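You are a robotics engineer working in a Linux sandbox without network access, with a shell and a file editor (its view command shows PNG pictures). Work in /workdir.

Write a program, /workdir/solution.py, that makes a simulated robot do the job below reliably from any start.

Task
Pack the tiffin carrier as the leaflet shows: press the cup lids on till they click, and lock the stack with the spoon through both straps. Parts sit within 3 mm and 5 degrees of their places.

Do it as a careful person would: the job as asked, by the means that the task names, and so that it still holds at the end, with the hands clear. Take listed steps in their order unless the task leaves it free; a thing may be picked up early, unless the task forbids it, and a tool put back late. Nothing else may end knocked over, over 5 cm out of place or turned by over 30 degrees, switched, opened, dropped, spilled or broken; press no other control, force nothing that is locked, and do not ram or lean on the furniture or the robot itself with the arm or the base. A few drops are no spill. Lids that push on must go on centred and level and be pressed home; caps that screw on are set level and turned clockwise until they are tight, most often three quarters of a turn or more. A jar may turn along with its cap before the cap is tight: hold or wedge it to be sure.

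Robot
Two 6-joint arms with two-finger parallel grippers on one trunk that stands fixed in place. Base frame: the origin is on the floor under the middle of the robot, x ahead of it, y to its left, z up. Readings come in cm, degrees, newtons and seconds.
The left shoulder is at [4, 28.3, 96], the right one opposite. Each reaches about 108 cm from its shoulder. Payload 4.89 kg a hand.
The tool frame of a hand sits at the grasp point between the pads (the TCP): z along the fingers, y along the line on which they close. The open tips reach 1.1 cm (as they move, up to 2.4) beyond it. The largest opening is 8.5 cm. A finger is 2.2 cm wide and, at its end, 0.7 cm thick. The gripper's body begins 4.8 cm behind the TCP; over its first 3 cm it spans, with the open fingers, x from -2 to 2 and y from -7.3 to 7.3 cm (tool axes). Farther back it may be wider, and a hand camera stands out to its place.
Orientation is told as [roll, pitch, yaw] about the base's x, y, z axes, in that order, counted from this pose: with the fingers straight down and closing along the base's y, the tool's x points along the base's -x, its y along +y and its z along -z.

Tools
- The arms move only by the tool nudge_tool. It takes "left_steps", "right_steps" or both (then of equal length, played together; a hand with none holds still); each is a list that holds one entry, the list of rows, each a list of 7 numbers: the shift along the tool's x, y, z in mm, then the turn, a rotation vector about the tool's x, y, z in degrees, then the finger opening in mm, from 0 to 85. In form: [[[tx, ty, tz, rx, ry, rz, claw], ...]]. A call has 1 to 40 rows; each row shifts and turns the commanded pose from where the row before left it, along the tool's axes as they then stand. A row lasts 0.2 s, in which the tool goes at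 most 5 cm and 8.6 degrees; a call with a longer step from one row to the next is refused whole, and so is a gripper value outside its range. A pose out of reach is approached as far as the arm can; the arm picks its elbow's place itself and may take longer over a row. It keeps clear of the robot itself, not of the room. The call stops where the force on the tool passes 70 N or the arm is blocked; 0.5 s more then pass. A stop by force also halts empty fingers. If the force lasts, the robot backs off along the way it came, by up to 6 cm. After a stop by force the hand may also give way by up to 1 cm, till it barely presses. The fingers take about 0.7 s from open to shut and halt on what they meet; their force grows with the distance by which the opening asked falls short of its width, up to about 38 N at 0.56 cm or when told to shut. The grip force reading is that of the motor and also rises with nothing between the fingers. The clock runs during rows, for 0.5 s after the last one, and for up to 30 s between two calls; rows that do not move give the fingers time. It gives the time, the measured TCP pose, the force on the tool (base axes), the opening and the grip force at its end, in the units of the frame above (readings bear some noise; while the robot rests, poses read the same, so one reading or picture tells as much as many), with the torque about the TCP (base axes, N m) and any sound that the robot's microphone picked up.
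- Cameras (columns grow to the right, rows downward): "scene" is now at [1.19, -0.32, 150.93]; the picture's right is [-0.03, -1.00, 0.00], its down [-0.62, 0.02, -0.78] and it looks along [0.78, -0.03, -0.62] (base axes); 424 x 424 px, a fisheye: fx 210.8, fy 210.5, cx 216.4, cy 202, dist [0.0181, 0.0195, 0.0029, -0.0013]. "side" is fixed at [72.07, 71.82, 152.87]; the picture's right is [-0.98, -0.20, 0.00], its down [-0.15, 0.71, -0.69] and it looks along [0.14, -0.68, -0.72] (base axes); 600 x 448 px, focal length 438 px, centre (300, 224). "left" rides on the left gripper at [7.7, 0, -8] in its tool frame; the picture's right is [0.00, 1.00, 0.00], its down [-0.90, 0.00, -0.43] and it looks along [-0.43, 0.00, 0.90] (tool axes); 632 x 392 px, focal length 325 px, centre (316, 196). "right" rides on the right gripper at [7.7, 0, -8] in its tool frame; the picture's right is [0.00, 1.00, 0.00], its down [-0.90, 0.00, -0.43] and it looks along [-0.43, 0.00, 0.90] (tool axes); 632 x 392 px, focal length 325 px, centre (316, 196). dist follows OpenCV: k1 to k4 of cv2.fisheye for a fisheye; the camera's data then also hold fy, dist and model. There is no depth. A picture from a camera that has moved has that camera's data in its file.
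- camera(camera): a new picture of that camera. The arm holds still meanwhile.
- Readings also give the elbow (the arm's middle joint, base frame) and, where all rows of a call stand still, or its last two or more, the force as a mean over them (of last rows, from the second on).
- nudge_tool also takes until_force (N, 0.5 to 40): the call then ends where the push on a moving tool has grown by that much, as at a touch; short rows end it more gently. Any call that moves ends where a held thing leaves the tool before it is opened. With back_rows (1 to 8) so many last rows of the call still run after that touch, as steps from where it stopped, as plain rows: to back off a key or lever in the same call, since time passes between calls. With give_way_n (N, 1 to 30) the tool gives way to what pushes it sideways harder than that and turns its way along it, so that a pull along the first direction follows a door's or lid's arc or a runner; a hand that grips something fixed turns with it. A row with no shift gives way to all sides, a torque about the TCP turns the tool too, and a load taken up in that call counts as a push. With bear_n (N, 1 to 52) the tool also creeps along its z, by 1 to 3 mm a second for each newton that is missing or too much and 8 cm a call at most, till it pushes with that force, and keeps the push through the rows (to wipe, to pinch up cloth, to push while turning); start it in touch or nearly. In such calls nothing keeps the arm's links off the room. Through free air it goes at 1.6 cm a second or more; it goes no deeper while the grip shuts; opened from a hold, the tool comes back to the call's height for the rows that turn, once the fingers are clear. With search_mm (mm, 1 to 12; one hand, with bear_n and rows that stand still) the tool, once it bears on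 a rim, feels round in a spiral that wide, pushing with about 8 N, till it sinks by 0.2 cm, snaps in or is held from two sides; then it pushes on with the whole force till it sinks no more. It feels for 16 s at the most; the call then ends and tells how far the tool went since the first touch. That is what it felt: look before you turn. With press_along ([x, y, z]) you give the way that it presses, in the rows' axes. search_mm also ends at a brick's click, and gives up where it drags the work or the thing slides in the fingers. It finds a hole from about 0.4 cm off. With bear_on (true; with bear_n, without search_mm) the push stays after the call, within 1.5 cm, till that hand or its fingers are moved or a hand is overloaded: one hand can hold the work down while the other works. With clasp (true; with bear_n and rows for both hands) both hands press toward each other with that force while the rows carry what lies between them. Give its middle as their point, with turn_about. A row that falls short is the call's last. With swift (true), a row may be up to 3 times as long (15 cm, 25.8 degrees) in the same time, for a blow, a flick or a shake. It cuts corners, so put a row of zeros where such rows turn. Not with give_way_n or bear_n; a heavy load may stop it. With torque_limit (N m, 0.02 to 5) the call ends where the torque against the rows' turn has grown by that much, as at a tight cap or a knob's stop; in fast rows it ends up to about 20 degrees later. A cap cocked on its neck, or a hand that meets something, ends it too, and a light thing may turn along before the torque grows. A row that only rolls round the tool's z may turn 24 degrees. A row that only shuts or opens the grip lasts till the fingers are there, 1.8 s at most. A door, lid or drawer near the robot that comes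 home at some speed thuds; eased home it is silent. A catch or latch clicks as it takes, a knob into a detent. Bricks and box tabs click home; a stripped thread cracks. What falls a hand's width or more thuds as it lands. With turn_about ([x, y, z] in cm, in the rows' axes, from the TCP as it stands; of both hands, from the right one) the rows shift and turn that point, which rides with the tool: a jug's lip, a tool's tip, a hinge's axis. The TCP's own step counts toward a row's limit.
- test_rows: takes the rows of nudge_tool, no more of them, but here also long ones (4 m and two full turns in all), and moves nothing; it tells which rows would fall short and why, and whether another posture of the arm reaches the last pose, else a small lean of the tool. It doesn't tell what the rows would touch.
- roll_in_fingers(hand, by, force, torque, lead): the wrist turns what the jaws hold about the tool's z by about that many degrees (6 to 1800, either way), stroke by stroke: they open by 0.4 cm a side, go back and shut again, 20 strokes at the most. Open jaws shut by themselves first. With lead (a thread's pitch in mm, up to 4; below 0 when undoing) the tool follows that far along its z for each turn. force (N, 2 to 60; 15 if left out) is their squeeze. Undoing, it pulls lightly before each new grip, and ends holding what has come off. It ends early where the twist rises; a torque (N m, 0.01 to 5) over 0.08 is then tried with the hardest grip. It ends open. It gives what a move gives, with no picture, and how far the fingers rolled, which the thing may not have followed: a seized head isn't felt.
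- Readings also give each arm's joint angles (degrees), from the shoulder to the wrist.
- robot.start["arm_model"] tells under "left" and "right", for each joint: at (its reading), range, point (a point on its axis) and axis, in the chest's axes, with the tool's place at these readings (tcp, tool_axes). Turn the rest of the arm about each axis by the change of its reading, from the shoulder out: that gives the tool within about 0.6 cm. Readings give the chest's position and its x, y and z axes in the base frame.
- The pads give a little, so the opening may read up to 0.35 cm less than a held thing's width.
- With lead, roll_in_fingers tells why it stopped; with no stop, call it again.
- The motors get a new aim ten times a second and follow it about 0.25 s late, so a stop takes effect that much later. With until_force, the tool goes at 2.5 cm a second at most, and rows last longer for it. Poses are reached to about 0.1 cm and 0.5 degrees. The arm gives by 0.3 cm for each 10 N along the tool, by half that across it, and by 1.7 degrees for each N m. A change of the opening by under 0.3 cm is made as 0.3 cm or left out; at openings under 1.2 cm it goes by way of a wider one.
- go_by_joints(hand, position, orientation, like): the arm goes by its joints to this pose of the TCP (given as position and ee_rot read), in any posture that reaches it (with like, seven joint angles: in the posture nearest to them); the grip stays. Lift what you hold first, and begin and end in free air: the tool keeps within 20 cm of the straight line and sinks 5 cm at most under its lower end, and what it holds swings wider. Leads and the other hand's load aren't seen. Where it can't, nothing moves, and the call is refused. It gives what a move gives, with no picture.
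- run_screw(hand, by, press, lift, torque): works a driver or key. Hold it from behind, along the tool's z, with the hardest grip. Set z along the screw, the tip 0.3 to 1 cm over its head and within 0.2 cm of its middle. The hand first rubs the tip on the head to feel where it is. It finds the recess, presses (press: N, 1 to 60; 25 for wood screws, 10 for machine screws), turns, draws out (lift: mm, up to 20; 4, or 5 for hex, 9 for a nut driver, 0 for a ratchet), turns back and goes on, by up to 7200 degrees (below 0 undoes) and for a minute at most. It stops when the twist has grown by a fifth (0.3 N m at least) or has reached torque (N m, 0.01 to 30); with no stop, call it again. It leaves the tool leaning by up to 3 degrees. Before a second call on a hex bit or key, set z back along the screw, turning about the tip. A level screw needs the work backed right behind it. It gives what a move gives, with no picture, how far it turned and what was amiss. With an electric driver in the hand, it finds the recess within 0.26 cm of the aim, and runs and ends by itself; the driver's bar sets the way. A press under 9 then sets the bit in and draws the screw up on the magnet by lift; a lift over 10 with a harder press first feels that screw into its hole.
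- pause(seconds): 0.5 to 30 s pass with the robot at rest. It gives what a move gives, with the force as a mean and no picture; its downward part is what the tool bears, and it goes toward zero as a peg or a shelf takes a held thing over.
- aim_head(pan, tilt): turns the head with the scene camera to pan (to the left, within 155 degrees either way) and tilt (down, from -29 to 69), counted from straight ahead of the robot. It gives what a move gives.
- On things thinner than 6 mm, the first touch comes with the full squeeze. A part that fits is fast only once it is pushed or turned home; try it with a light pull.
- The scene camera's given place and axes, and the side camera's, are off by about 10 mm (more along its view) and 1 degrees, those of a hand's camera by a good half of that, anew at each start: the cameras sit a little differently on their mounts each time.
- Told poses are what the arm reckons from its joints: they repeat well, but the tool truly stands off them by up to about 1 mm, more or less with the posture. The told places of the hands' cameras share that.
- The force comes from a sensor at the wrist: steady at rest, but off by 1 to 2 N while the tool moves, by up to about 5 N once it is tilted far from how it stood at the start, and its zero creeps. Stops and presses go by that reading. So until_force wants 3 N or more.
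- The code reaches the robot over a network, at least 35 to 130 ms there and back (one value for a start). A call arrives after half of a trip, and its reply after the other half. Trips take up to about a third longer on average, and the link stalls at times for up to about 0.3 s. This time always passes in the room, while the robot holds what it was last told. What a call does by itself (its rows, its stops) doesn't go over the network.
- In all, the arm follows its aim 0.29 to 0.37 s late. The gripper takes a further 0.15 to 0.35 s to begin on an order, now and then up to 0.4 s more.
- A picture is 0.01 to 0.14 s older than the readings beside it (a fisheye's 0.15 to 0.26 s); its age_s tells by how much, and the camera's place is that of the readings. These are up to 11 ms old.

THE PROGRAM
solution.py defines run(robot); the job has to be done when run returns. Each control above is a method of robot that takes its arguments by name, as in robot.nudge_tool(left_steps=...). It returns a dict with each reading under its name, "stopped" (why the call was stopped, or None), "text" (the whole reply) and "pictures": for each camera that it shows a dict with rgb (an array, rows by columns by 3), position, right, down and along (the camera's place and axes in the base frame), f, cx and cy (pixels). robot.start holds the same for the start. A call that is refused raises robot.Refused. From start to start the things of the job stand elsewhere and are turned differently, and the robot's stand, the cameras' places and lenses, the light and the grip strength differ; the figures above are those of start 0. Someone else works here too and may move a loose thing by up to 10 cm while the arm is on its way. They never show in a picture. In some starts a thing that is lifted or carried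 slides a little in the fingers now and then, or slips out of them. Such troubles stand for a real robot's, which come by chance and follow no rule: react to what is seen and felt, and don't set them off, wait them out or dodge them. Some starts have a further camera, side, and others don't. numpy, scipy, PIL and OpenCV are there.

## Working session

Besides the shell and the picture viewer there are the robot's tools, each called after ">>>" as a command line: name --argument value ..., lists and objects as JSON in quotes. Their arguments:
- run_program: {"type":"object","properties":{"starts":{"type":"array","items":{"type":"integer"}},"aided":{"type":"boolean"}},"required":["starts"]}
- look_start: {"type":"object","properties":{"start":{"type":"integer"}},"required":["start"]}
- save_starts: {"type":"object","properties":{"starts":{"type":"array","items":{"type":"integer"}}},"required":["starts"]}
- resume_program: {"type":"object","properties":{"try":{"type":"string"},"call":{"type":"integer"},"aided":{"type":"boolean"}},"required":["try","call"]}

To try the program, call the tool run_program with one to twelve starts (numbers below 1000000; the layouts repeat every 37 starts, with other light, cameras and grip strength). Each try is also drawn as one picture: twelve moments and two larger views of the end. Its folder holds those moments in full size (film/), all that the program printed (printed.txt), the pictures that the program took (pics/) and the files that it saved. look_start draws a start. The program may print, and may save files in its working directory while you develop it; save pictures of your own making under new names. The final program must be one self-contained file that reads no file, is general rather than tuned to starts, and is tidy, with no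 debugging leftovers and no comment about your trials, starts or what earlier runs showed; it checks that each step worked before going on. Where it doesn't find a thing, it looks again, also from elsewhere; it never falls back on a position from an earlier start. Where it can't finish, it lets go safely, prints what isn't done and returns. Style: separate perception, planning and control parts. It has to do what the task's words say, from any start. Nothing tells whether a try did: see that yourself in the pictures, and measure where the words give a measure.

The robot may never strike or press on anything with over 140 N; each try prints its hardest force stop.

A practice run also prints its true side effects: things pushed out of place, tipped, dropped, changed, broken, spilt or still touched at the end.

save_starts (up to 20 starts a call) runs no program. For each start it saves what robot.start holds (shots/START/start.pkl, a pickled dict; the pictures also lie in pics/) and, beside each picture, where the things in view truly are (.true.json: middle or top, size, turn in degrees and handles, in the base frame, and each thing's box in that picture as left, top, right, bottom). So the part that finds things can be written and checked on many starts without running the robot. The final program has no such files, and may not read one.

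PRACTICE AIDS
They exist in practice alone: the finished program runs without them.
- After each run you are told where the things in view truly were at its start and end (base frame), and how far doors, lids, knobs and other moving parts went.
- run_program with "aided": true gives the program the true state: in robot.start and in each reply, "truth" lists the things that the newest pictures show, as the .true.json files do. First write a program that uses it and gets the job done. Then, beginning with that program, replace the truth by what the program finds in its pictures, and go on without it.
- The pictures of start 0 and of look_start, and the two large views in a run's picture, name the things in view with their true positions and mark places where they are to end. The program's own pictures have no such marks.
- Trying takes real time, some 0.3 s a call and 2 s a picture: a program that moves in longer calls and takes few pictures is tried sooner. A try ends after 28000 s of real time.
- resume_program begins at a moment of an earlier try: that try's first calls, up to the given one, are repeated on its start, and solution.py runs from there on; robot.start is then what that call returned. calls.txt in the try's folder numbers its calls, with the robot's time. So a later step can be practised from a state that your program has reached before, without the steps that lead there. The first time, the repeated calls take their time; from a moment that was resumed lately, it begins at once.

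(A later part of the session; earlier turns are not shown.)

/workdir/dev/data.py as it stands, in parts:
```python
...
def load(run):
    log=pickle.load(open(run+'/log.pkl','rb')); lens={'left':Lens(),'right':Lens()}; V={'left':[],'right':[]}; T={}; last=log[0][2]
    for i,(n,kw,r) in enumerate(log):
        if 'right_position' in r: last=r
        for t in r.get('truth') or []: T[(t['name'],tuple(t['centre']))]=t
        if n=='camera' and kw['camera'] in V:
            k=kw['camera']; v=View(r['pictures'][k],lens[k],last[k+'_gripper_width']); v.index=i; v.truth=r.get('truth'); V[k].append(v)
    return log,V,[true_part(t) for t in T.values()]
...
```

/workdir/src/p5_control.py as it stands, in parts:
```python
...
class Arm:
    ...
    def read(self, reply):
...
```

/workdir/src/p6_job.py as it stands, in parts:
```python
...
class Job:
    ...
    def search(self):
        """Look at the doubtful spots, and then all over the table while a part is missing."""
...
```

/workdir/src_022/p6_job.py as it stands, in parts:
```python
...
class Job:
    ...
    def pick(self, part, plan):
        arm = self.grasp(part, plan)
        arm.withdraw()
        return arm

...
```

```bash
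cd /workdir && cat > dev/t_falls.py <<'E'
import pickle,glob,sys,re,numpy as np
np.set_printoptions(precision=0,suppress=True)
NM={'frame':'tiffin frame','spoon':'locking spoon','lid':'relish cup lid','cover':'tiffin cover','divider':'tiffin divider','dumpling':'fried dumpling','deep tin':'deep tiffin tin','flatbread tin':'flatbread tin','cup':'relish cup','handle':'tiffin handle'}
for run in sorted(sum([glob.glob(f'/workdir/runs/{b}*') for b in sys.argv[1:]],[])):
    try: log,S=pickle.load(open(run+'/log2.pkl','rb'))
    except Exception: continue
    last=0; pick=None; L=open(run+'/out.txt').read().split('\n')
    for k,l in enumerate(L):
        m=re.match(r'\[(\d+)\]',l)
        if m: last=int(m[1])
        m=re.match(r'\[(\d+)\] PICK ([a-z ]+) \[(.*?)\] (\w+)',l)
        if m: pick=(m[2],np.array(m[3].split(),float),m[4])
        if 'slipped out' in l and pick and 'dumpling' not in l:
            r=log[last][2]; s=pick[2]
            if s+'_position' not in r: continue
            p=np.array(r[s+'_position'])
            nxt=next((q for q in L[k:] if ' PICK '+pick[0] in q or 'PICK lying' in q or 'PICK upturned' in q),'')
            m=re.search(r'PICK ([a-z ]+) \[(.*?)\]',nxt)
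            print(run.split('/')[-1],last,pick[0].ljust(13),'from',pick[1],'hand +',p-pick[1],(r['stopped'] or '')[8:17],'->',(m[1],np.array(m[2].split(),float)-pick[1]) if m else 'LOST')
E
python3 dev/t_falls.py 03 04 05 06 | cut -c1-150
```

```text
033_start0 69 spoon         from [103. -30.  77.] hand + [-24.  12.  16.] in row 4  -> LOST
038_start11 152 cup           from [ 66. -22.  76.] hand + [-0.  0. 25.] in row 7  -> LOST
038_start14 398 lid           from [ 79. -32.  76.] hand + [-2.  5. 24.] in row 3  -> LOST
038_start16 137 cup           from [ 66. -22.  76.] hand + [-0. -0.  6.] in row 5  -> ('cup', array([-0., -0.,  0.]))
038_start36 619 spoon         from [ 98. -40.  77.] hand + [-0. -5.  6.] in row 8  -> ('spoon', array([0., 0., 0.]))
038_start4 186 cup           from [ 66. -29.  76.] hand + [ 0.  0. 22.] in row 6  -> ('cup', array([ 1., -2., -0.]))
038_start4 214 cup           from [ 67. -31.  75.] hand + [ 0.  0. 21.] in row 5  -> LOST
039_start4 18 cup           from [ 67. -31.  75.] hand + [ 0.  0. 21.] in row 5  -> ('cup', array([0., 3., 0.]))
040_start4 73 cup           from [ 66. -37.  76.] hand + [ 0. -0.  7.] in row 7  -> ('cup', array([-0., -0., -0.]))
041_start14 495 handle        from [ 92. -38.  76.] hand + [ 0. -0.  9.] in row 5  -> ('handle', array([-0., -0.,  0.]))
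044_start11 607 handle        from [ 88. -27.  76.] hand + [-0.  0. 25.] in row 7  -> LOST
044_start16 541 cover         from [68. 40. 76.] hand + [ 2. -3. 20.] in row 5  -> ('cover', array([-1., -3.,  0.]))
044_start22 401 deep tin      from [91. 11. 76.] hand + [-6.  3. 27.] in row 8  -> ('deep tin', array([-1.,  0.,  0.]))
044_start22 708 handle        from [ 93. -32.  76.] hand + [-3. -0. 25.] in row 7  -> LOST
044_start23 211 lid           from [ 73. -46.  76.] hand + [-0.  0. 16.] in row 4  -> ('lid', array([-0.,  0.,  0.]))
046_start22 77 handle        from [ 77. -33.  76.] hand + [-0.  0. 26.] in row 8  -> ('lying handle', array([-2.,  4., -0.]))
047_start27 591 cover         from [71. 46. 76.] hand + [ 1. -3. 24.] in row 7  -> ('cover', array([  4., -12.,   0.]))
047_start30 53 upturned cup  from [ 70. -16.  76.] hand + [7. 7. 9.] in row 10 -> LOST
047_start43 244 closed cup    from [72. -3. 75.] hand + [0. 0. 9.] in row 7  -> ('closed cup', array([ 0., -0., -0.]))
047_start43 574 cover         from [66. 42. 76.] hand + [-6.  1.  7.] in row 8  -> ('cover', array([-0., -0.,  0.]))
047_start46 174 cup           from [ 71. -29.  76.] hand + [ 0. -0. 22.] in row 7  -> ('cup', array([0., 0., 0.]))
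047_start46 329 lid           from [ 91. -44.  76.] hand + [-18.  31.  22.] in row 12 -> ('lid', array([-15.,  25.,   0.]))
048_start30 299 lid           from [ 79. -13.  76.] hand + [-6. 13. 16.] in row 27 -> ('lid', array([-4., 11.,  2.]))
048_start31 338 deep tin      from [92. 24. 76.] hand + [-5. -3.  9.] in row 9  -> ('deep tin', array([-0., -0.,  0.]))
048_start32 202 cup           from [ 65. -43.  76.] hand + [ 1. -0.  8.] in row 9  -> ('cup', array([ 1., -0.,  0.]))
048_start67 107 cup           from [ 70. -16.  76.] hand + [-0. -0.  7.] in row 8  -> ('cup', array([-0., -0., -0.]))
048_start67 200 cup           from [ 70. -30.  76.] hand + [ 0. -0. 22.] in row 5  -> ('cup', array([-1., -1., -0.]))
051_start106 579 spoon         from [ 93. -37.  77.] hand + [-0. -5.  5.] in row 7  -> ('spoon', array([ 0., -0.,  0.]))
051_start108 480 flatbread tin from [90. 38. 76.] hand + [-13. -28.  25.] in row 10 -> ('flatbread tin', array([ -8., -18.,   0.]))
051_start108 622 spoon         from [ 93. -28.  77.] hand + [ 0. -5. 18.] in row 5  -> ('spoon', array([ 5.,  1., -2.]))
056_start112 199 lid           from [ 45. -59.  76.] hand + [ 0. -0. 24.] in row 8  -> ('lid', array([-3.,  1.,  0.]))
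056_start112 590 spoon         from [ 53. -79.  77.] hand + [-3. -3. 17.] in row 5  -> ('spoon', array([0., 0., 0.]))
056_start117 495 flatbread tin from [83. 42. 76.] hand + [ 0. -6.  8.] in row 8  -> ('flatbread tin', array([ 0., -0.,  0.]))
056_start117 585 handle        from [ 86. -26.  76.] hand + [-0.  0.  9.] in row 6  -> ('handle', array([-0.,  0.,  0.]))
056_start122 373 divider       from [ 79. -48.  75.] hand + [-9. 45. 16.] in row 9  -> LOST
064_start127 51 frame         from [76. -5. 74.] hand + [-5.  7. 22.] in row 8  -> ('frame', array([-3., -0.,  0.]))
064_start127 621 spoon         from [ 93. -30.  77.] hand + [-0. -5.  5.] in row 7  -> ('spoon', array([ 0., -0.,  0.]))
064_start128 505 cover         from [65. 35. 76.] hand + [-3. -5. 17.] in row 4  -> ('cover', array([-1., -2., -0.]))
064_start129 577 cover         from [69. 32. 76.] hand + [-6.  4.  6.] in row 10 -> ('cover', array([-1.,  1., -0.]))
064_start129 702 spoon         from [ 93. -40.  77.] hand + [ 0. -5.  6.] in row 9  -> ('spoon', array([0., 0., 0.]))
064_start134 168 cup           from [ 66. -35.  76.] hand + [ 3. 11. 25.] in row 5  -> ('cup', array([2., 6., 0.]))
064_start134 301 lid           from [ 74. -36.  76.] hand + [-3. 10. 24.] in row 5  -> ('lid', array([-1.,  6.,  0.]))
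064_start134 434 divider       from [ 85. -49.  76.] hand + [-0.  0. 26.] in row 6  -> ('divider', array([-0.,  0., -0.]))
067_start141 231 cup           from [ 70. -30.  76.] hand + [ 0. -0. 17.] in row 4  -> ('cup', array([ 2., -6.,  0.]))
067_start141 464 divider       from [ 89. -36.  76.] hand + [ 0. -0.  9.] in row 10 -> ('divider', array([0., 0., 0.]))
067_start145 110 cup           from [ 65. -20.  76.] hand + [ 0. -0. 25.] in row 8  -> LOST
067_start146 117 cup           from [ 64. -30.  76.] hand + [ 8. 17. 16.] in row 25 -> ('cup', array([ 6., 20., -1.]))
067_start146 614 flatbread tin from [87. 33. 76.] hand + [ 0. -3.  9.] in row 7  -> ('flatbread tin', array([-0.,  0., -0.]))
```

```bash
cd /workdir; wc -l src/*.py; cp -r src src_072; cat src/p4_planning.py
```

```text
   119 src/p1_geometry.py
   377 src/p2_models.py
   523 src/p3_perception.py
   501 src/p4_planning.py
   201 src/p5_control.py
   549 src/p6_job.py
  2270 total


# ======================================================================================
# Planning
# ======================================================================================

@dataclass(eq=False)
class Step:
    """A step of the leaflet. The seat is in the frame's axes, whose x runs through both straps."""
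    name: str
    shape: Shape
    seat: np.ndarray
    colour: int = 0  # of a cup: its rank among the three, from green over yellow to red
    cup: "Step" = None  # of a lid: the cup that it closes


def around(radius, angle, height):
    return pose(radius * heading(angle) + height * UP)


FOOTING = Step("frame", FRAME, pose())
CUPS = [Step(f"{name} relish", CUP, around(3.1, angle, 0.95), colour)
        for name, angle, colour in (("green", 90, 0), ("red", 210, 2), ("yellow", 330, 1))]
LIDS = [Step(f"lid of the {cup.name}", LID, cup.seat @ LID_SEAT, cup=cup) for cup in CUPS]
DUMPLINGS = [Step(f"dumpling {n + 1}", DUMPLING, around(3.3, 30 + 120 * n, 6.55)) for n in range(3)]
CROWN = Step("handle", HANDLE, pose(16.55 * UP))
LOCK = Step("spoon", SPOON, pose([2.27, 0, 16.93]))
TIERS = [[FOOTING, Step("first deep tin", DEEP_TIN, pose(0.45 * UP))],
         [*CUPS, *LIDS],
         [Step("second deep tin", DEEP_TIN, pose(5.95 * UP))],
         [Step("divider", DIVIDER, pose(6.45 * UP)), *DUMPLINGS],
         [Step("flatbread tin", BREAD_TIN, pose(11.45 * UP))],
         [Step("cover", COVER, pose(14.55 * UP))],
         [CROWN],
         [LOCK]]
STEPS = [step for tier in TIERS for step in tier]
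SMALL_PARTS = [*[CUP, LID, DUMPLING] * 3, DIVIDER, HANDLE, SPOON]
TINS = [DEEP_TIN, DEEP_TIN, BREAD_TIN, COVER]


@dataclass
class Grip:
    """How a kind of part is held."""
    tips: tuple  # where the fingertips go, in the part's frame
    width: float  # of what lies between the pads
    opening: float  # of the fingers on their way to the part
    release: float  # and on their way from it
    leans: tuple  # of the hand, about the line on which the fingers close
    sways: tuple = (0,)  # of the hand, out of that line
    yaws: tuple = (0,)
    spins: tuple = tuple(range(0, 360, 10))  # turns about the part's axis that give as good a hold
    raises: tuple = (0, 0.2, 0.4)  # by which it may be held higher where there is no room
    near: float = 3.5  # the length of the last stretch, which runs along the part's axis
    depth: float = 0.0  # by which the fingers reach past the point given for their tips

    def styles(self, higher):
        """The tool's poses in the part's frame, before any spin."""
        for yaw, sway, lean in itertools.product(self.yaws, self.sways, self.leans):
            tips = np.add(self.tips, (higher + 0.6 * abs(np.sin(np.radians(lean)))) * UP)
            axes = turned(X, sway) @ turned(Y, lean) @ pose(axes=FINGERS_DOWN)
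            yield level_pose(tips, yaw) @ axes @ pose((self.depth - fingertip(self.width)) * UP)


def either_way(*angles):
    return tuple(sorted({sign * angle for angle in angles for sign in (1, -1)}))


def wall_grip(tin, depth):
    return Grip((5.93, 0, tin.height - depth / 2), 0.4, 2.6, 1.6, either_way(0, 12, 24, 36), yaws=(90, 270),
                depth=depth / 2)


GRIPS = {
    FRAME: Grip((6.4, 0, 16), 0.3, 3.0, 2.5, either_way(0, 15, 30), yaws=(90, 270), spins=(0, 180)),
    DEEP_TIN: wall_grip(DEEP_TIN, 2.5), BREAD_TIN: wall_grip(BREAD_TIN, 1.5), COVER: wall_grip(COVER, 1.0),
    CUP: Grip((0, 0, 1.75), 4.7, 6.4, 5.2, either_way(0, 8, 14, 28, 42), spins=tuple(range(0, 360, 5))),
    LID: Grip((0, 0, 1.05), 1.4, 3.4, 2.1, either_way(0, 8, 14, 28, 40)),
    CLOSED_CUP: Grip((0, 0, 3.6), 1.4, 2.4, 2.1, either_way(0, 8, 14)),
    DIVIDER: Grip((0, 0, 2.25), 1.25, 3.2, 2.0, either_way(0, 10, 20, 32, 45), near=6.5),
    DUMPLING: Grip((0, 0, 0.98), 3.7, 5.8, 4.3, either_way(0, 3, 12, 16, 30), raises=(0, 0.2, 0.4, 1.0)),
    HANDLE: Grip((0, 0, 3.7), 1.6, 3.6, 3.0, either_way(0, 20), either_way(0, 12, 24, 36), spins=(0, 180)),
    SPOON: Grip((3.75, 0, -0.3), 1.0, 2.0, 2.0, (-22,), either_way(0, 5, 10, 15, 20), yaws=(180,), spins=(0,)),
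    THREADED_SPOON: Grip((BOWL - 0.1, 0, -1.0), 3.15, 4.8, 4.4, (-26,), either_way(0, 4), yaws=(180,), spins=(0,)),
    LYING_CUP: Grip((0.5, 0, 2.35), 4.7, 6.4, 5.8, either_way(0, 35, 45, 55), yaws=(0, 180), spins=(0,), depth=1),
    UPTURNED_CUP: Grip((0, 0, 1.6), 4.7, 6.4, 5.8, either_way(0, 35, 45, 55), depth=1),
    UPTURNED_LID: Grip((0, 0, 1.55), 4.9, 6.4, 6.4, either_way(0, 25, 48, 55, 62, 75), depth=1),
    **dict.fromkeys(ROLLED.values(), Grip((0, 0, 1.7), 3.7, 5.8, 4.6, either_way(0, 19, 37, 52, 64), yaws=(0, 180),
                                          spins=(0,), depth=0.8)),
    LYING_HANDLE: Grip((2.0, 0, 1.4), 1.6, 2.8, 3.4, (0,), either_way(0, 12, 24), (90, 270), (0,), depth=0.5),
}
# The turns about its y that bring a fallen part nearer to upright, the best first. It drops the rest of the way.
RIGHTING = {LYING_CUP: [-90], UPTURNED_CUP: either_way(90), UPTURNED_LID: [140, -140, 120, -120, 108, -108],
            LYING_HANDLE: [-92, -80, -68],
            **{shape: [rest - tilt for rest in (0, *ROLLED) if rest < tilt] for tilt, shape in ROLLED.items()}}


@dataclass
class Seating:
    """How a kind of part is brought down on its seat."""
    offsets: list  # in the frame's axes, tried in turn while it comes to rest too high
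    too_high: float = 0.45
    rim: float = 0.0  # the height over its seat at which it may catch on the way


CROSS = [(0, 0), (0, 0.15), (0, -0.15), (0.15, 0), (-0.15, 0)]
SEATINGS = {
    **dict.fromkeys(TINS, Seating(CROSS, 0.3)), LID: Seating(CROSS),
    DIVIDER: Seating([(0, 0), *(r * heading(a)[:2] for r in (0.16, 0.3) for a in (30, 150, 270))], rim=5.5),
    HANDLE: Seating([(x, y) for y in (0, 0.25, -0.25) for x in (0, 0.1, -0.1, 0.2, -0.2)], rim=1.95),
}

# How far short of its seat the spoon is with its tip clear of the carrier, with its tip in the far strap,
# and when fingers on its stem are sure to have met the near strap.
LINED_UP, THROUGH, PAST_TOUCH = 17.5, 2.0, 1.0
# The offsets of its tip, to the side and upward, that are tried in turn where it butts.
AIMS = [(aside, up) for aside in (0, 0.4, -0.4) for up in (0, 0.2, -0.2, 0.4, -0.4, 0.6, -0.6)]
WINDOW_PLAY = 0.15  # by which the stem is over its seat when it is in the middle of a strap's window

WORKING_REACH = 84.0  # from the nearer arm's base to a carrier that a hand can still get into
TIGHT, AMPLE, TRANSIT = -0.1, 1.2, 2.5  # clearances: the least, enough for work, enough for speed


class Scene:
    """Where everything is."""

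    def __init__(self, boards):
        self.boards = boards
        self.loose = []
        self.stack = None  # the frame, with the tins that are in it
        self.packed = {}  # the parts that lie open in the stack, by their step
        self.done = []  # the steps whose parts are covered or fixed for good
        self.askew = []  # those of them whose parts couldn't be brought within the tolerance

    @property
    def table(self):
        """A pose on the table top, midway between the boards, with y from the right one to the left."""
        right, left = (board.place for board in self.boards)
        return level_pose((right + left) / 2, bearing(left - right) - 90)

    @property
    def site(self):
        """The best pose for the frame: at the front of the gap, with its straps to the left and the right."""
        return self.table @ level_pose(-9 * X, -90)

    @property
    def overhead(self):
        """The height above which the carrier isn't met, wherever it stands."""
        return TABLE_HEIGHT + max(FRAME.height, self.stack.shape.height if self.stack else 0) + 1.5

    @property
    def leaflet(self):
        """It stands behind the boards, and behind whatever lies loose."""
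        depths = [apply(inverse(self.table), part.place)[0] + 1.5 for part in self.loose]
        return Part(LEAFLET, self.table @ pose(max([BOARD_SIZE / 2, *depths]) * X))

    def parts(self, without=None):
        everything = [*self.loose, *filter(None, [self.stack]), *self.packed.values()]
        return [part for part in everything if part is not without]

    def shape_for(self, step):
        return CLOSED_CUP if any(other.cup is step for other in self.done) else step.shape

    def waiting(self):
        """The steps whose parts aren't in the stack."""
        return [step for step in STEPS if step not in self.done and step not in self.packed]

    def missing(self):
        """The shapes of the parts that should be lying about but haven't been found."""
        shapes = [self.shape_for(step) for step in self.waiting()]
        for part in self.loose:
            shapes.remove(part.shape.kind)
        return shapes

    def candidates(self, step):
        """The parts that will do for a step, the most convenient first."""
        if step in self.packed:
            return [self.packed[step]]
        parts = [part for part in self.loose if part.shape is self.shape_for(step)]
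        if self.shape_for(step) is CUP:
            rank = sum(other.shape is CUP and other.colour < step.colour for other in self.waiting())
            return [sorted(parts, key=lambda cup: cup.redness)[min(rank, len(parts) - 1)]]
        return sorted(parts, key=lambda part: (tilt_of(part.pose) > 8, apply(inverse(self.table), part.place)[0]))

    def adopt(self, part):
        """Count a loose part as packed if it lies over a seat that is meant for it. Tells whether it does."""
        for step in self.waiting():
            if part.shape is self.shape_for(step) and step.shape not in (LID, DUMPLING) and part in self.candidates(step):
                if norm((part.place - place_of(self.seat_of(step)))[:2]) < 2.5:
                    self.remove(part)
                    self.packed[step] = part
                    return True
        return False

    def seat_of(self, step):
        if step.cup:
            return aligned(self.packed[step.cup].pose, UP) @ LID_SEAT
        return self.stack.pose @ step.seat

    def finish(self, tier):
        """From now on the tier's tin or handle counts as a part of the stack; the rest gets covered."""
        for step, part in self.packed.items():
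            if misfit(part, self.seat_of(step)) > 1:
                self.askew.append(step)
            if step.shape.radius > 6:
                self.stack.shape = joined("stack", self.stack.shape, step.shape, step.seat, period=180,
                                          rests=[0], doubts=FRAME.doubts, least_score=FRAME.least_score)
        self.done += [step for step in tier if step not in self.done]
        self.packed = {}

    def remove(self, part):
        self.loose = [other for other in self.loose if other is not part]
        self.packed = {step: other for step, other in self.packed.items() if other is not part}

    def move_stack(self, seen):
        """Stand the stack where it was seen, the same way round as before, with what lies in it."""
        old, yaw = self.stack.pose, yaw_of(self.stack.pose)
        self.stack.pose = level_pose([*seen.place[:2], TABLE_HEIGHT], yaw + wrapped(yaw_of(seen.pose) - yaw, 180))
        for part in self.packed.values():
            part.pose = self.stack.pose @ inverse(old) @ part.pose

    def in_stack(self, point):
        return self.stack is not None and norm((point - self.stack.place)[:2]) < 7

    def opening_for(self, part):
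        """How wide the fingers are on their way to a part. There is little room in the stack."""
        grip = GRIPS[part.shape]
        return grip.release + 0.3 if self.in_stack(part.place) else grip.opening

    def rest_heights(self, part):
        """The heights at which the part can be taken to lie level if it looks nearly so."""
        if not self.in_stack(part.place):
            return np.add(TABLE_HEIGHT, part.shape.rests)
        return [self.seat_of(DUMPLINGS[0])[2, 3]] * (part.shape is DUMPLING)

    def ground(self, points):
        """The height of the table or of a board under each point."""
        heights = np.full(len(points), TABLE_HEIGHT)
        for board in self.boards:
            local = apply(inverse(board.pose), points)
            heights += BOARD_THICKNESS * (abs(local[:, :2]) < board.shape.surface[:, :2].max(0)).all(1)
        return heights


class Space:
    """The room that one hand has, with what it holds, among the things of the scene."""

    def __init__(self, scene, side, without=None):
        self.scene, self.side = scene, side
        self.points = np.vstack([part.surface for part in (scene.leaflet, *scene.boards, *scene.parts(without))])

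    def clearance(self, tool, width, held=None):
        low, high = hand_boxes(round(width, 1))
        local = apply(inverse(tool), self.points)
        local[:, 1] = abs(local[:, 1])
        near = local[((local > low.min(0) - TRANSIT) & (local < high.max(0) + TRANSIT)).all(1)]
        gaps = [signed_length(np.maximum(low[:, None] - near, near - high[:, None])).min(initial=TRANSIT)]
        balls = posture(self.side, tool).wrist
        tall = self.points[self.points[:, 2] > balls[:, 2].min() - WRIST_RADIUS - TRANSIT]
        gaps.append(norm(tall - balls[:, None]).min(initial=np.inf) - WRIST_RADIUS)
        outermost = np.vstack([apply(tool, hand_corners(round(width, 1))), balls - WRIST_RADIUS * UP])
        if held:
            carried = tool @ held.pose
            local = apply(inverse(carried), self.points)
            near = local[norm(local - held.shape.height / 2 * UP) < held.shape.size + TRANSIT]
            gaps += [solid.distance(near).min(initial=TRANSIT) for solid in held.shape.solids]
            outermost = np.vstack([outermost, apply(carried, held.shape.surface[::3])])
        return min(*gaps, (outermost[:, 2] - self.scene.ground(outermost)).min())

    def least_clearance(self, corners, width, held=None, spacing=1.5, give_up=-np.inf):
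        """The clearance along a path, or minus infinity if the arm can't follow it."""
        least, allowed = np.inf, max(posture(self.side, corners[0]).strain + 0.1, 0)
        for tool in reversed(path_through(self.side, corners, spacing, 4 * spacing)):
            if posture(self.side, tool).strain > allowed:
                return -np.inf
            least = min(least, self.clearance(tool, width, held))
            if least < give_up:
                break
        return least

    def merit(self, way, width):
        """How good a way to or from a part is: clear of things, and away from the arm's limits."""
        arm = posture(self.side, way[0])
        if arm.strain > -0.3:
            return -np.inf
        clearance = self.least_clearance(way, width, give_up=TIGHT)
        if clearance < TIGHT:
            return -np.inf
        return min(clearance, AMPLE) - 0.1 * (arm.roll / 180) ** 2 - 0.02 * max(0, arm.reach - 75)


def path_through(side, corners, stride, turn):
    """Tool poses along straight legs. The hand turns about the vertical, the way its wrist allows."""
    poses = [corners[0]]
    for A, B in zip(corners, corners[1:]):
        a, b = posture(side, A), posture(side, B)
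        *_, z, w = Rotation.from_matrix(B[:3, :3] @ A[:3, :3].T).as_quat()
        expected = (b.swing - a.swing) - (b.roll - a.roll)
        twist = expected + wrapped(2 * np.degrees(np.arctan2(z, w)) - expected)
        untwisted = pose(place_of(B), rotation(-twist * UP) @ B[:3, :3])
        tilting = norm(step_of(inverse(A) @ untwisted)[3:])
        longest = max(norm(place_of(B) - place_of(A)) / stride, np.hypot(twist, tilting) / turn, 1e-3)
        for share in steps(0, 1, 1 / longest)[1:]:
            T = between(A, untwisted, share)
            poses.append(pose(place_of(T), rotation(share * twist * UP) @ T[:3, :3]))
    return poses


def within_reach(side, tool, spare):
    """The pose, drawn toward the arm's base as far as needed to leave this much reach to spare."""
    inward = unit((ARM_BASE[side] - place_of(tool)) * [1, 1, 0])
    for pull in range(40):
        if posture(side, shifted(tool, pull * inward)).reach < LONGEST_REACH - spare:
            break
    return shifted(tool, pull * inward)


def plan_route(space, start, goal, width, held):
    """Corners of a path that goes up, across at the lowest clear height, and down; or None."""
    ends = [place_of(start)[2], place_of(goal)[2]]
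    needed = [min(space.clearance(tool, width, held), AMPLE) - 0.3 for tool in (start, goal)]
    for height, spare in itertools.product(max(ends) + np.arange(0, 30, 2.5), (0.2, 4, 10)):
        tops = [within_reach(space.side, shifted(tool, (height - z) * UP) if height > z + 1 else tool, spare)
                for tool, z in zip((start, goal), ends)]
        legs = (tops, TRANSIT - 0.3), ([start, tops[0]], needed[0]), ([tops[1], goal], needed[1])
        if posture(space.side, tops[1]).strain > 0:
            continue
        if all(space.least_clearance(leg, width, held, 2.0, least) >= least for leg, least in legs):
            return [top for top, end in zip(tops, (start, goal)) if not np.allclose(top, end)] + [goal]
    return None


def plan_view(space, target, distance, roll, width, held):
    """A tool pose from which the camera sees the target, from this distance or a little more."""
    outward = bearing(target - ARM_BASE[space.side])
    hand = pose(axes=FINGERS_DOWN)
    hand = turned(UP, posture(space.side, shifted(hand, target)).swing - roll) @ hand
    changes = itertools.product(range(0, 26, 2), range(-30, 60, 3))
    for farther, swing in sorted(changes, key=lambda change: change[0] + 0.4 * abs(change[1])):
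        centred = shifted(hand, -apply(hand @ MOUNT, (distance + farther) * UP))
        tool = pose(target) @ turned(heading(outward - 90), swing) @ centred
        lowest = apply(tool, np.vstack([hand_corners(WIDE_OPEN), *([held.surface] if held else [])]))[:, 2].min()
        arm = posture(space.side, tool)
        if lowest > space.scene.overhead and arm.reach > SHORTEST_REACH + 6 and arm.strain < -0.5:
            if space.clearance(tool, width, held) >= TRANSIT:
                return tool
    return None


def plan_close_view(space, target, side):
    """A tool pose from which the camera sees the target closely and aslant, from this side of it; or None."""
    for lean, distance in itertools.product((20, 10, 0), (16, 20, 24)):
        hand = turned(UP, side) @ turned(Y, -lean) @ pose(axes=FINGERS_DOWN)
        tool = shifted(hand, target - apply(hand @ MOUNT, distance * UP))
        if posture(space.side, tool).strain < -0.5 and space.clearance(tool, WIDE_OPEN) >= TRANSIT:
            return tool
    return None


def way_to(scene, shape, target, grasp):
    """Tool poses for a part at the target pose: in free air, near, and at the part."""
    inside, last = scene.in_stack(place_of(target)), GRIPS[shape].near
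    rise = max(scene.overhead - place_of(target)[2], last + 1) if inside else last + 5.5
    axis = target[:3, 2] if tilt_of(target) < 60 and shape.kind is shape and not inside else UP
    if shape is LYING_HANDLE:  # one finger reaches through it
        axis = -(target @ grasp)[:3, 2]
    near = shifted(target @ grasp, last * axis)
    if inside and shape.radius > 3:
        outer = shifted(near, (rise - last) * UP)
    else:
        outer = near @ pose((last - rise) / max(abs(near[:3, 2] @ axis), 0.5) * UP)
    return [outer, near, target @ grasp]


def threading_pose(seat, held, short, aside, up):
    """The tool's pose with the held spoon this far short of its seat and its tip aimed this far off.

    The spoon swings about the point that lies in the near strap when the tip is at the far one.
    """
    span = 12.8
    swing = pose(axes=rotation(np.degrees([0, up, -aside]) / span))
    return seat @ pose([short + TIP + span, 0, WINDOW_PLAY]) @ swing @ pose(-(TIP + span) * X) @ inverse(held.pose)


@dataclass
class Transfer:
    side: str
    grasp: np.ndarray  # the tool in the part's frame
    turn: float  # of the part on its seat, by which it doesn't look any different
    merit: float


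def turns_of(shape):
    return range(0, 360, shape.period) if shape.period else GRIPS[shape].spins


def slant_of(grasp):
    return 180 - tilt_of(grasp)


def joint_merit(take, put, grasp):
    """Of a transfer, given the merits of the ways at its two ends."""
    return min(take, put) + 0.2 * (take + put) - 0.01 * slant_of(grasp)


def plan_transfer(scene, sides, part, target, turns=None):
    """The best way for one of the arms to take the part and to put it at the target; or None."""
    plans = []
    for higher in GRIPS[part.shape].raises:
        if all(plan.merit < 0 for plan in plans):
            plans += transfers(scene, sides, part, target, turns or turns_of(part.shape), higher)
    return max(plans, key=lambda plan: plan.merit, default=None)


def transfers(scene, sides, part, target, turns, higher):
    """The better ways that can be gone with the part held this much higher than is best."""
    grip, plans = GRIPS[part.shape], []
    for side in sorted(sides, key=lambda side: norm(part.place - ARM_BASE[side])):
        space = Space(scene, side, without=part)
        for style in sorted(grip.styles(higher), key=slant_of):
            def merits(where, width):
                for spin in grip.spins:
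                    yield space.merit(way_to(scene, part.shape, where, turned(UP, spin) @ style), width)

            if any(plan.merit > joint_merit(AMPLE, AMPLE, style) for plan in plans):
                break
            ends = (part.pose, scene.opening_for(part)), (target, grip.release)
            if all(any(merit > -np.inf for merit in merits(*end)) for end in ends):
                takes, puts = (dict(zip(grip.spins, merits(*end))) for end in ends)
                for spin, turn in itertools.product(grip.spins, turns):
                    merit = joint_merit(takes[spin], puts.get((spin + turn) % 360, -np.inf), style)
                    plans.append(Transfer(side, turned(UP, spin) @ style, turn, merit - 0.1 * higher))
        if any(plan.merit > 0 for plan in plans):
            break
    return [plan for plan in plans if plan.merit > -np.inf]


def plan_turn(scene, side, held, target):
    """The best turn on its seat for a part that is already held; or None."""
    space, grasp = Space(scene, side, without=held), inverse(held.pose)
    merits = {turn: space.merit(way_to(scene, held.shape, target @ turned(UP, turn), grasp),
                                GRIPS[held.shape].release) for turn in turns_of(held.shape)}
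    return max((turn for turn in merits if merits[turn] > -np.inf), key=merits.get, default=None)


def plan_righting(scene, sides, part):
    """How to take a fallen part and where to let it go, turned toward upright; or None."""
    grip, opening, spots = GRIPS[part.shape], scene.opening_for(part), free_spots(scene, part, part.pose)
    for side in sorted(sides, key=lambda side: norm(part.place - ARM_BASE[side])):
        space = Space(scene, side, without=part)

        def rated(where, grasp, width):
            return space.merit(way_to(scene, part.shape, where, grasp), width)

        takes = []
        for style in grip.styles(0):
            grasps = [turned(UP, spin) @ style for spin in grip.spins]
            takes.append((style, *max(((rated(part.pose, grasp, opening), grasp) for grasp in grasps),
                                      key=lambda take: take[0])))
        for swing in RIGHTING[part.shape]:
            tipped, plans = resting(part.shape, turned(Y, swing)), []
            for spot, (style, take, grasp) in itertools.product(spots, takes):
                if take > 0 and tilt_of(tipped @ style) > 110:
                    for target in (spot @ turned(UP, yaw) @ tipped for yaw in range(0, 360, 30)):
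                        put = rated(target, style, grip.release)
                        transfer = Transfer(side, grasp, 0, min(take, put) + 0.2 * (take + put))
                        plans += [(transfer, target @ style @ inverse(grasp))] * bool(put > 0)
            if plans:
                return max(plans, key=lambda plan: plan[0].merit)
    return None


def reach_to(point):
    return min(norm((point - base)[:2]) for base in ARM_BASE.values())


def free_spots(scene, part, wished):
    """Level poses for the part on even ground, with room round them and near the wished pose."""
    others, farthest = scene.parts(without=part), np.inf
    if part.shape is FRAME:
        farthest = max(WORKING_REACH, reach_to(place_of(scene.site)) + 1)
    elif scene.stack is None:
        others.append(Part(FRAME, scene.site))
    taken = np.vstack([other.surface[::3, :2] for other in others])
    rim = (part.shape.radius + 1) * heading(np.arange(0, 360, 30))
    ranked = []
    for spot in apply(scene.table, grid(steps(-9, 9, 1), steps(-44, 44, 1), [0]).reshape(-1, 3)):
        ground = scene.ground(spot + rim)
        room = norm(taken - spot[:2]).min(initial=np.inf) - part.shape.radius
        if np.ptp(ground) == 0 and room > 1 and reach_to(spot) < farthest:
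            spot[2] = ground[0]
            ranked.append((min(room, 5) - 0.3 * norm((spot - place_of(wished))[:2]), spot))
    ranked.sort(key=lambda entry: -entry[0])
    return [level_pose(spot, yaw_of(wished)) for _, spot in ranked[:60:5]]


def misfit(part, seat):
    """How far a part is off its seat, as a share of what is allowed."""
    error = inverse(seat) @ part.pose
    yaw = abs(wrapped(yaw_of(error), part.shape.period)) if part.shape.period else 0
    raised = abs(apply(error, part.shape.surface) - part.shape.surface)[:, 2].max()
    return max(norm(place_of(error)[:2]) / 0.3, raised / 0.5, tilt_of(error) / 5, yaw / 5)
```

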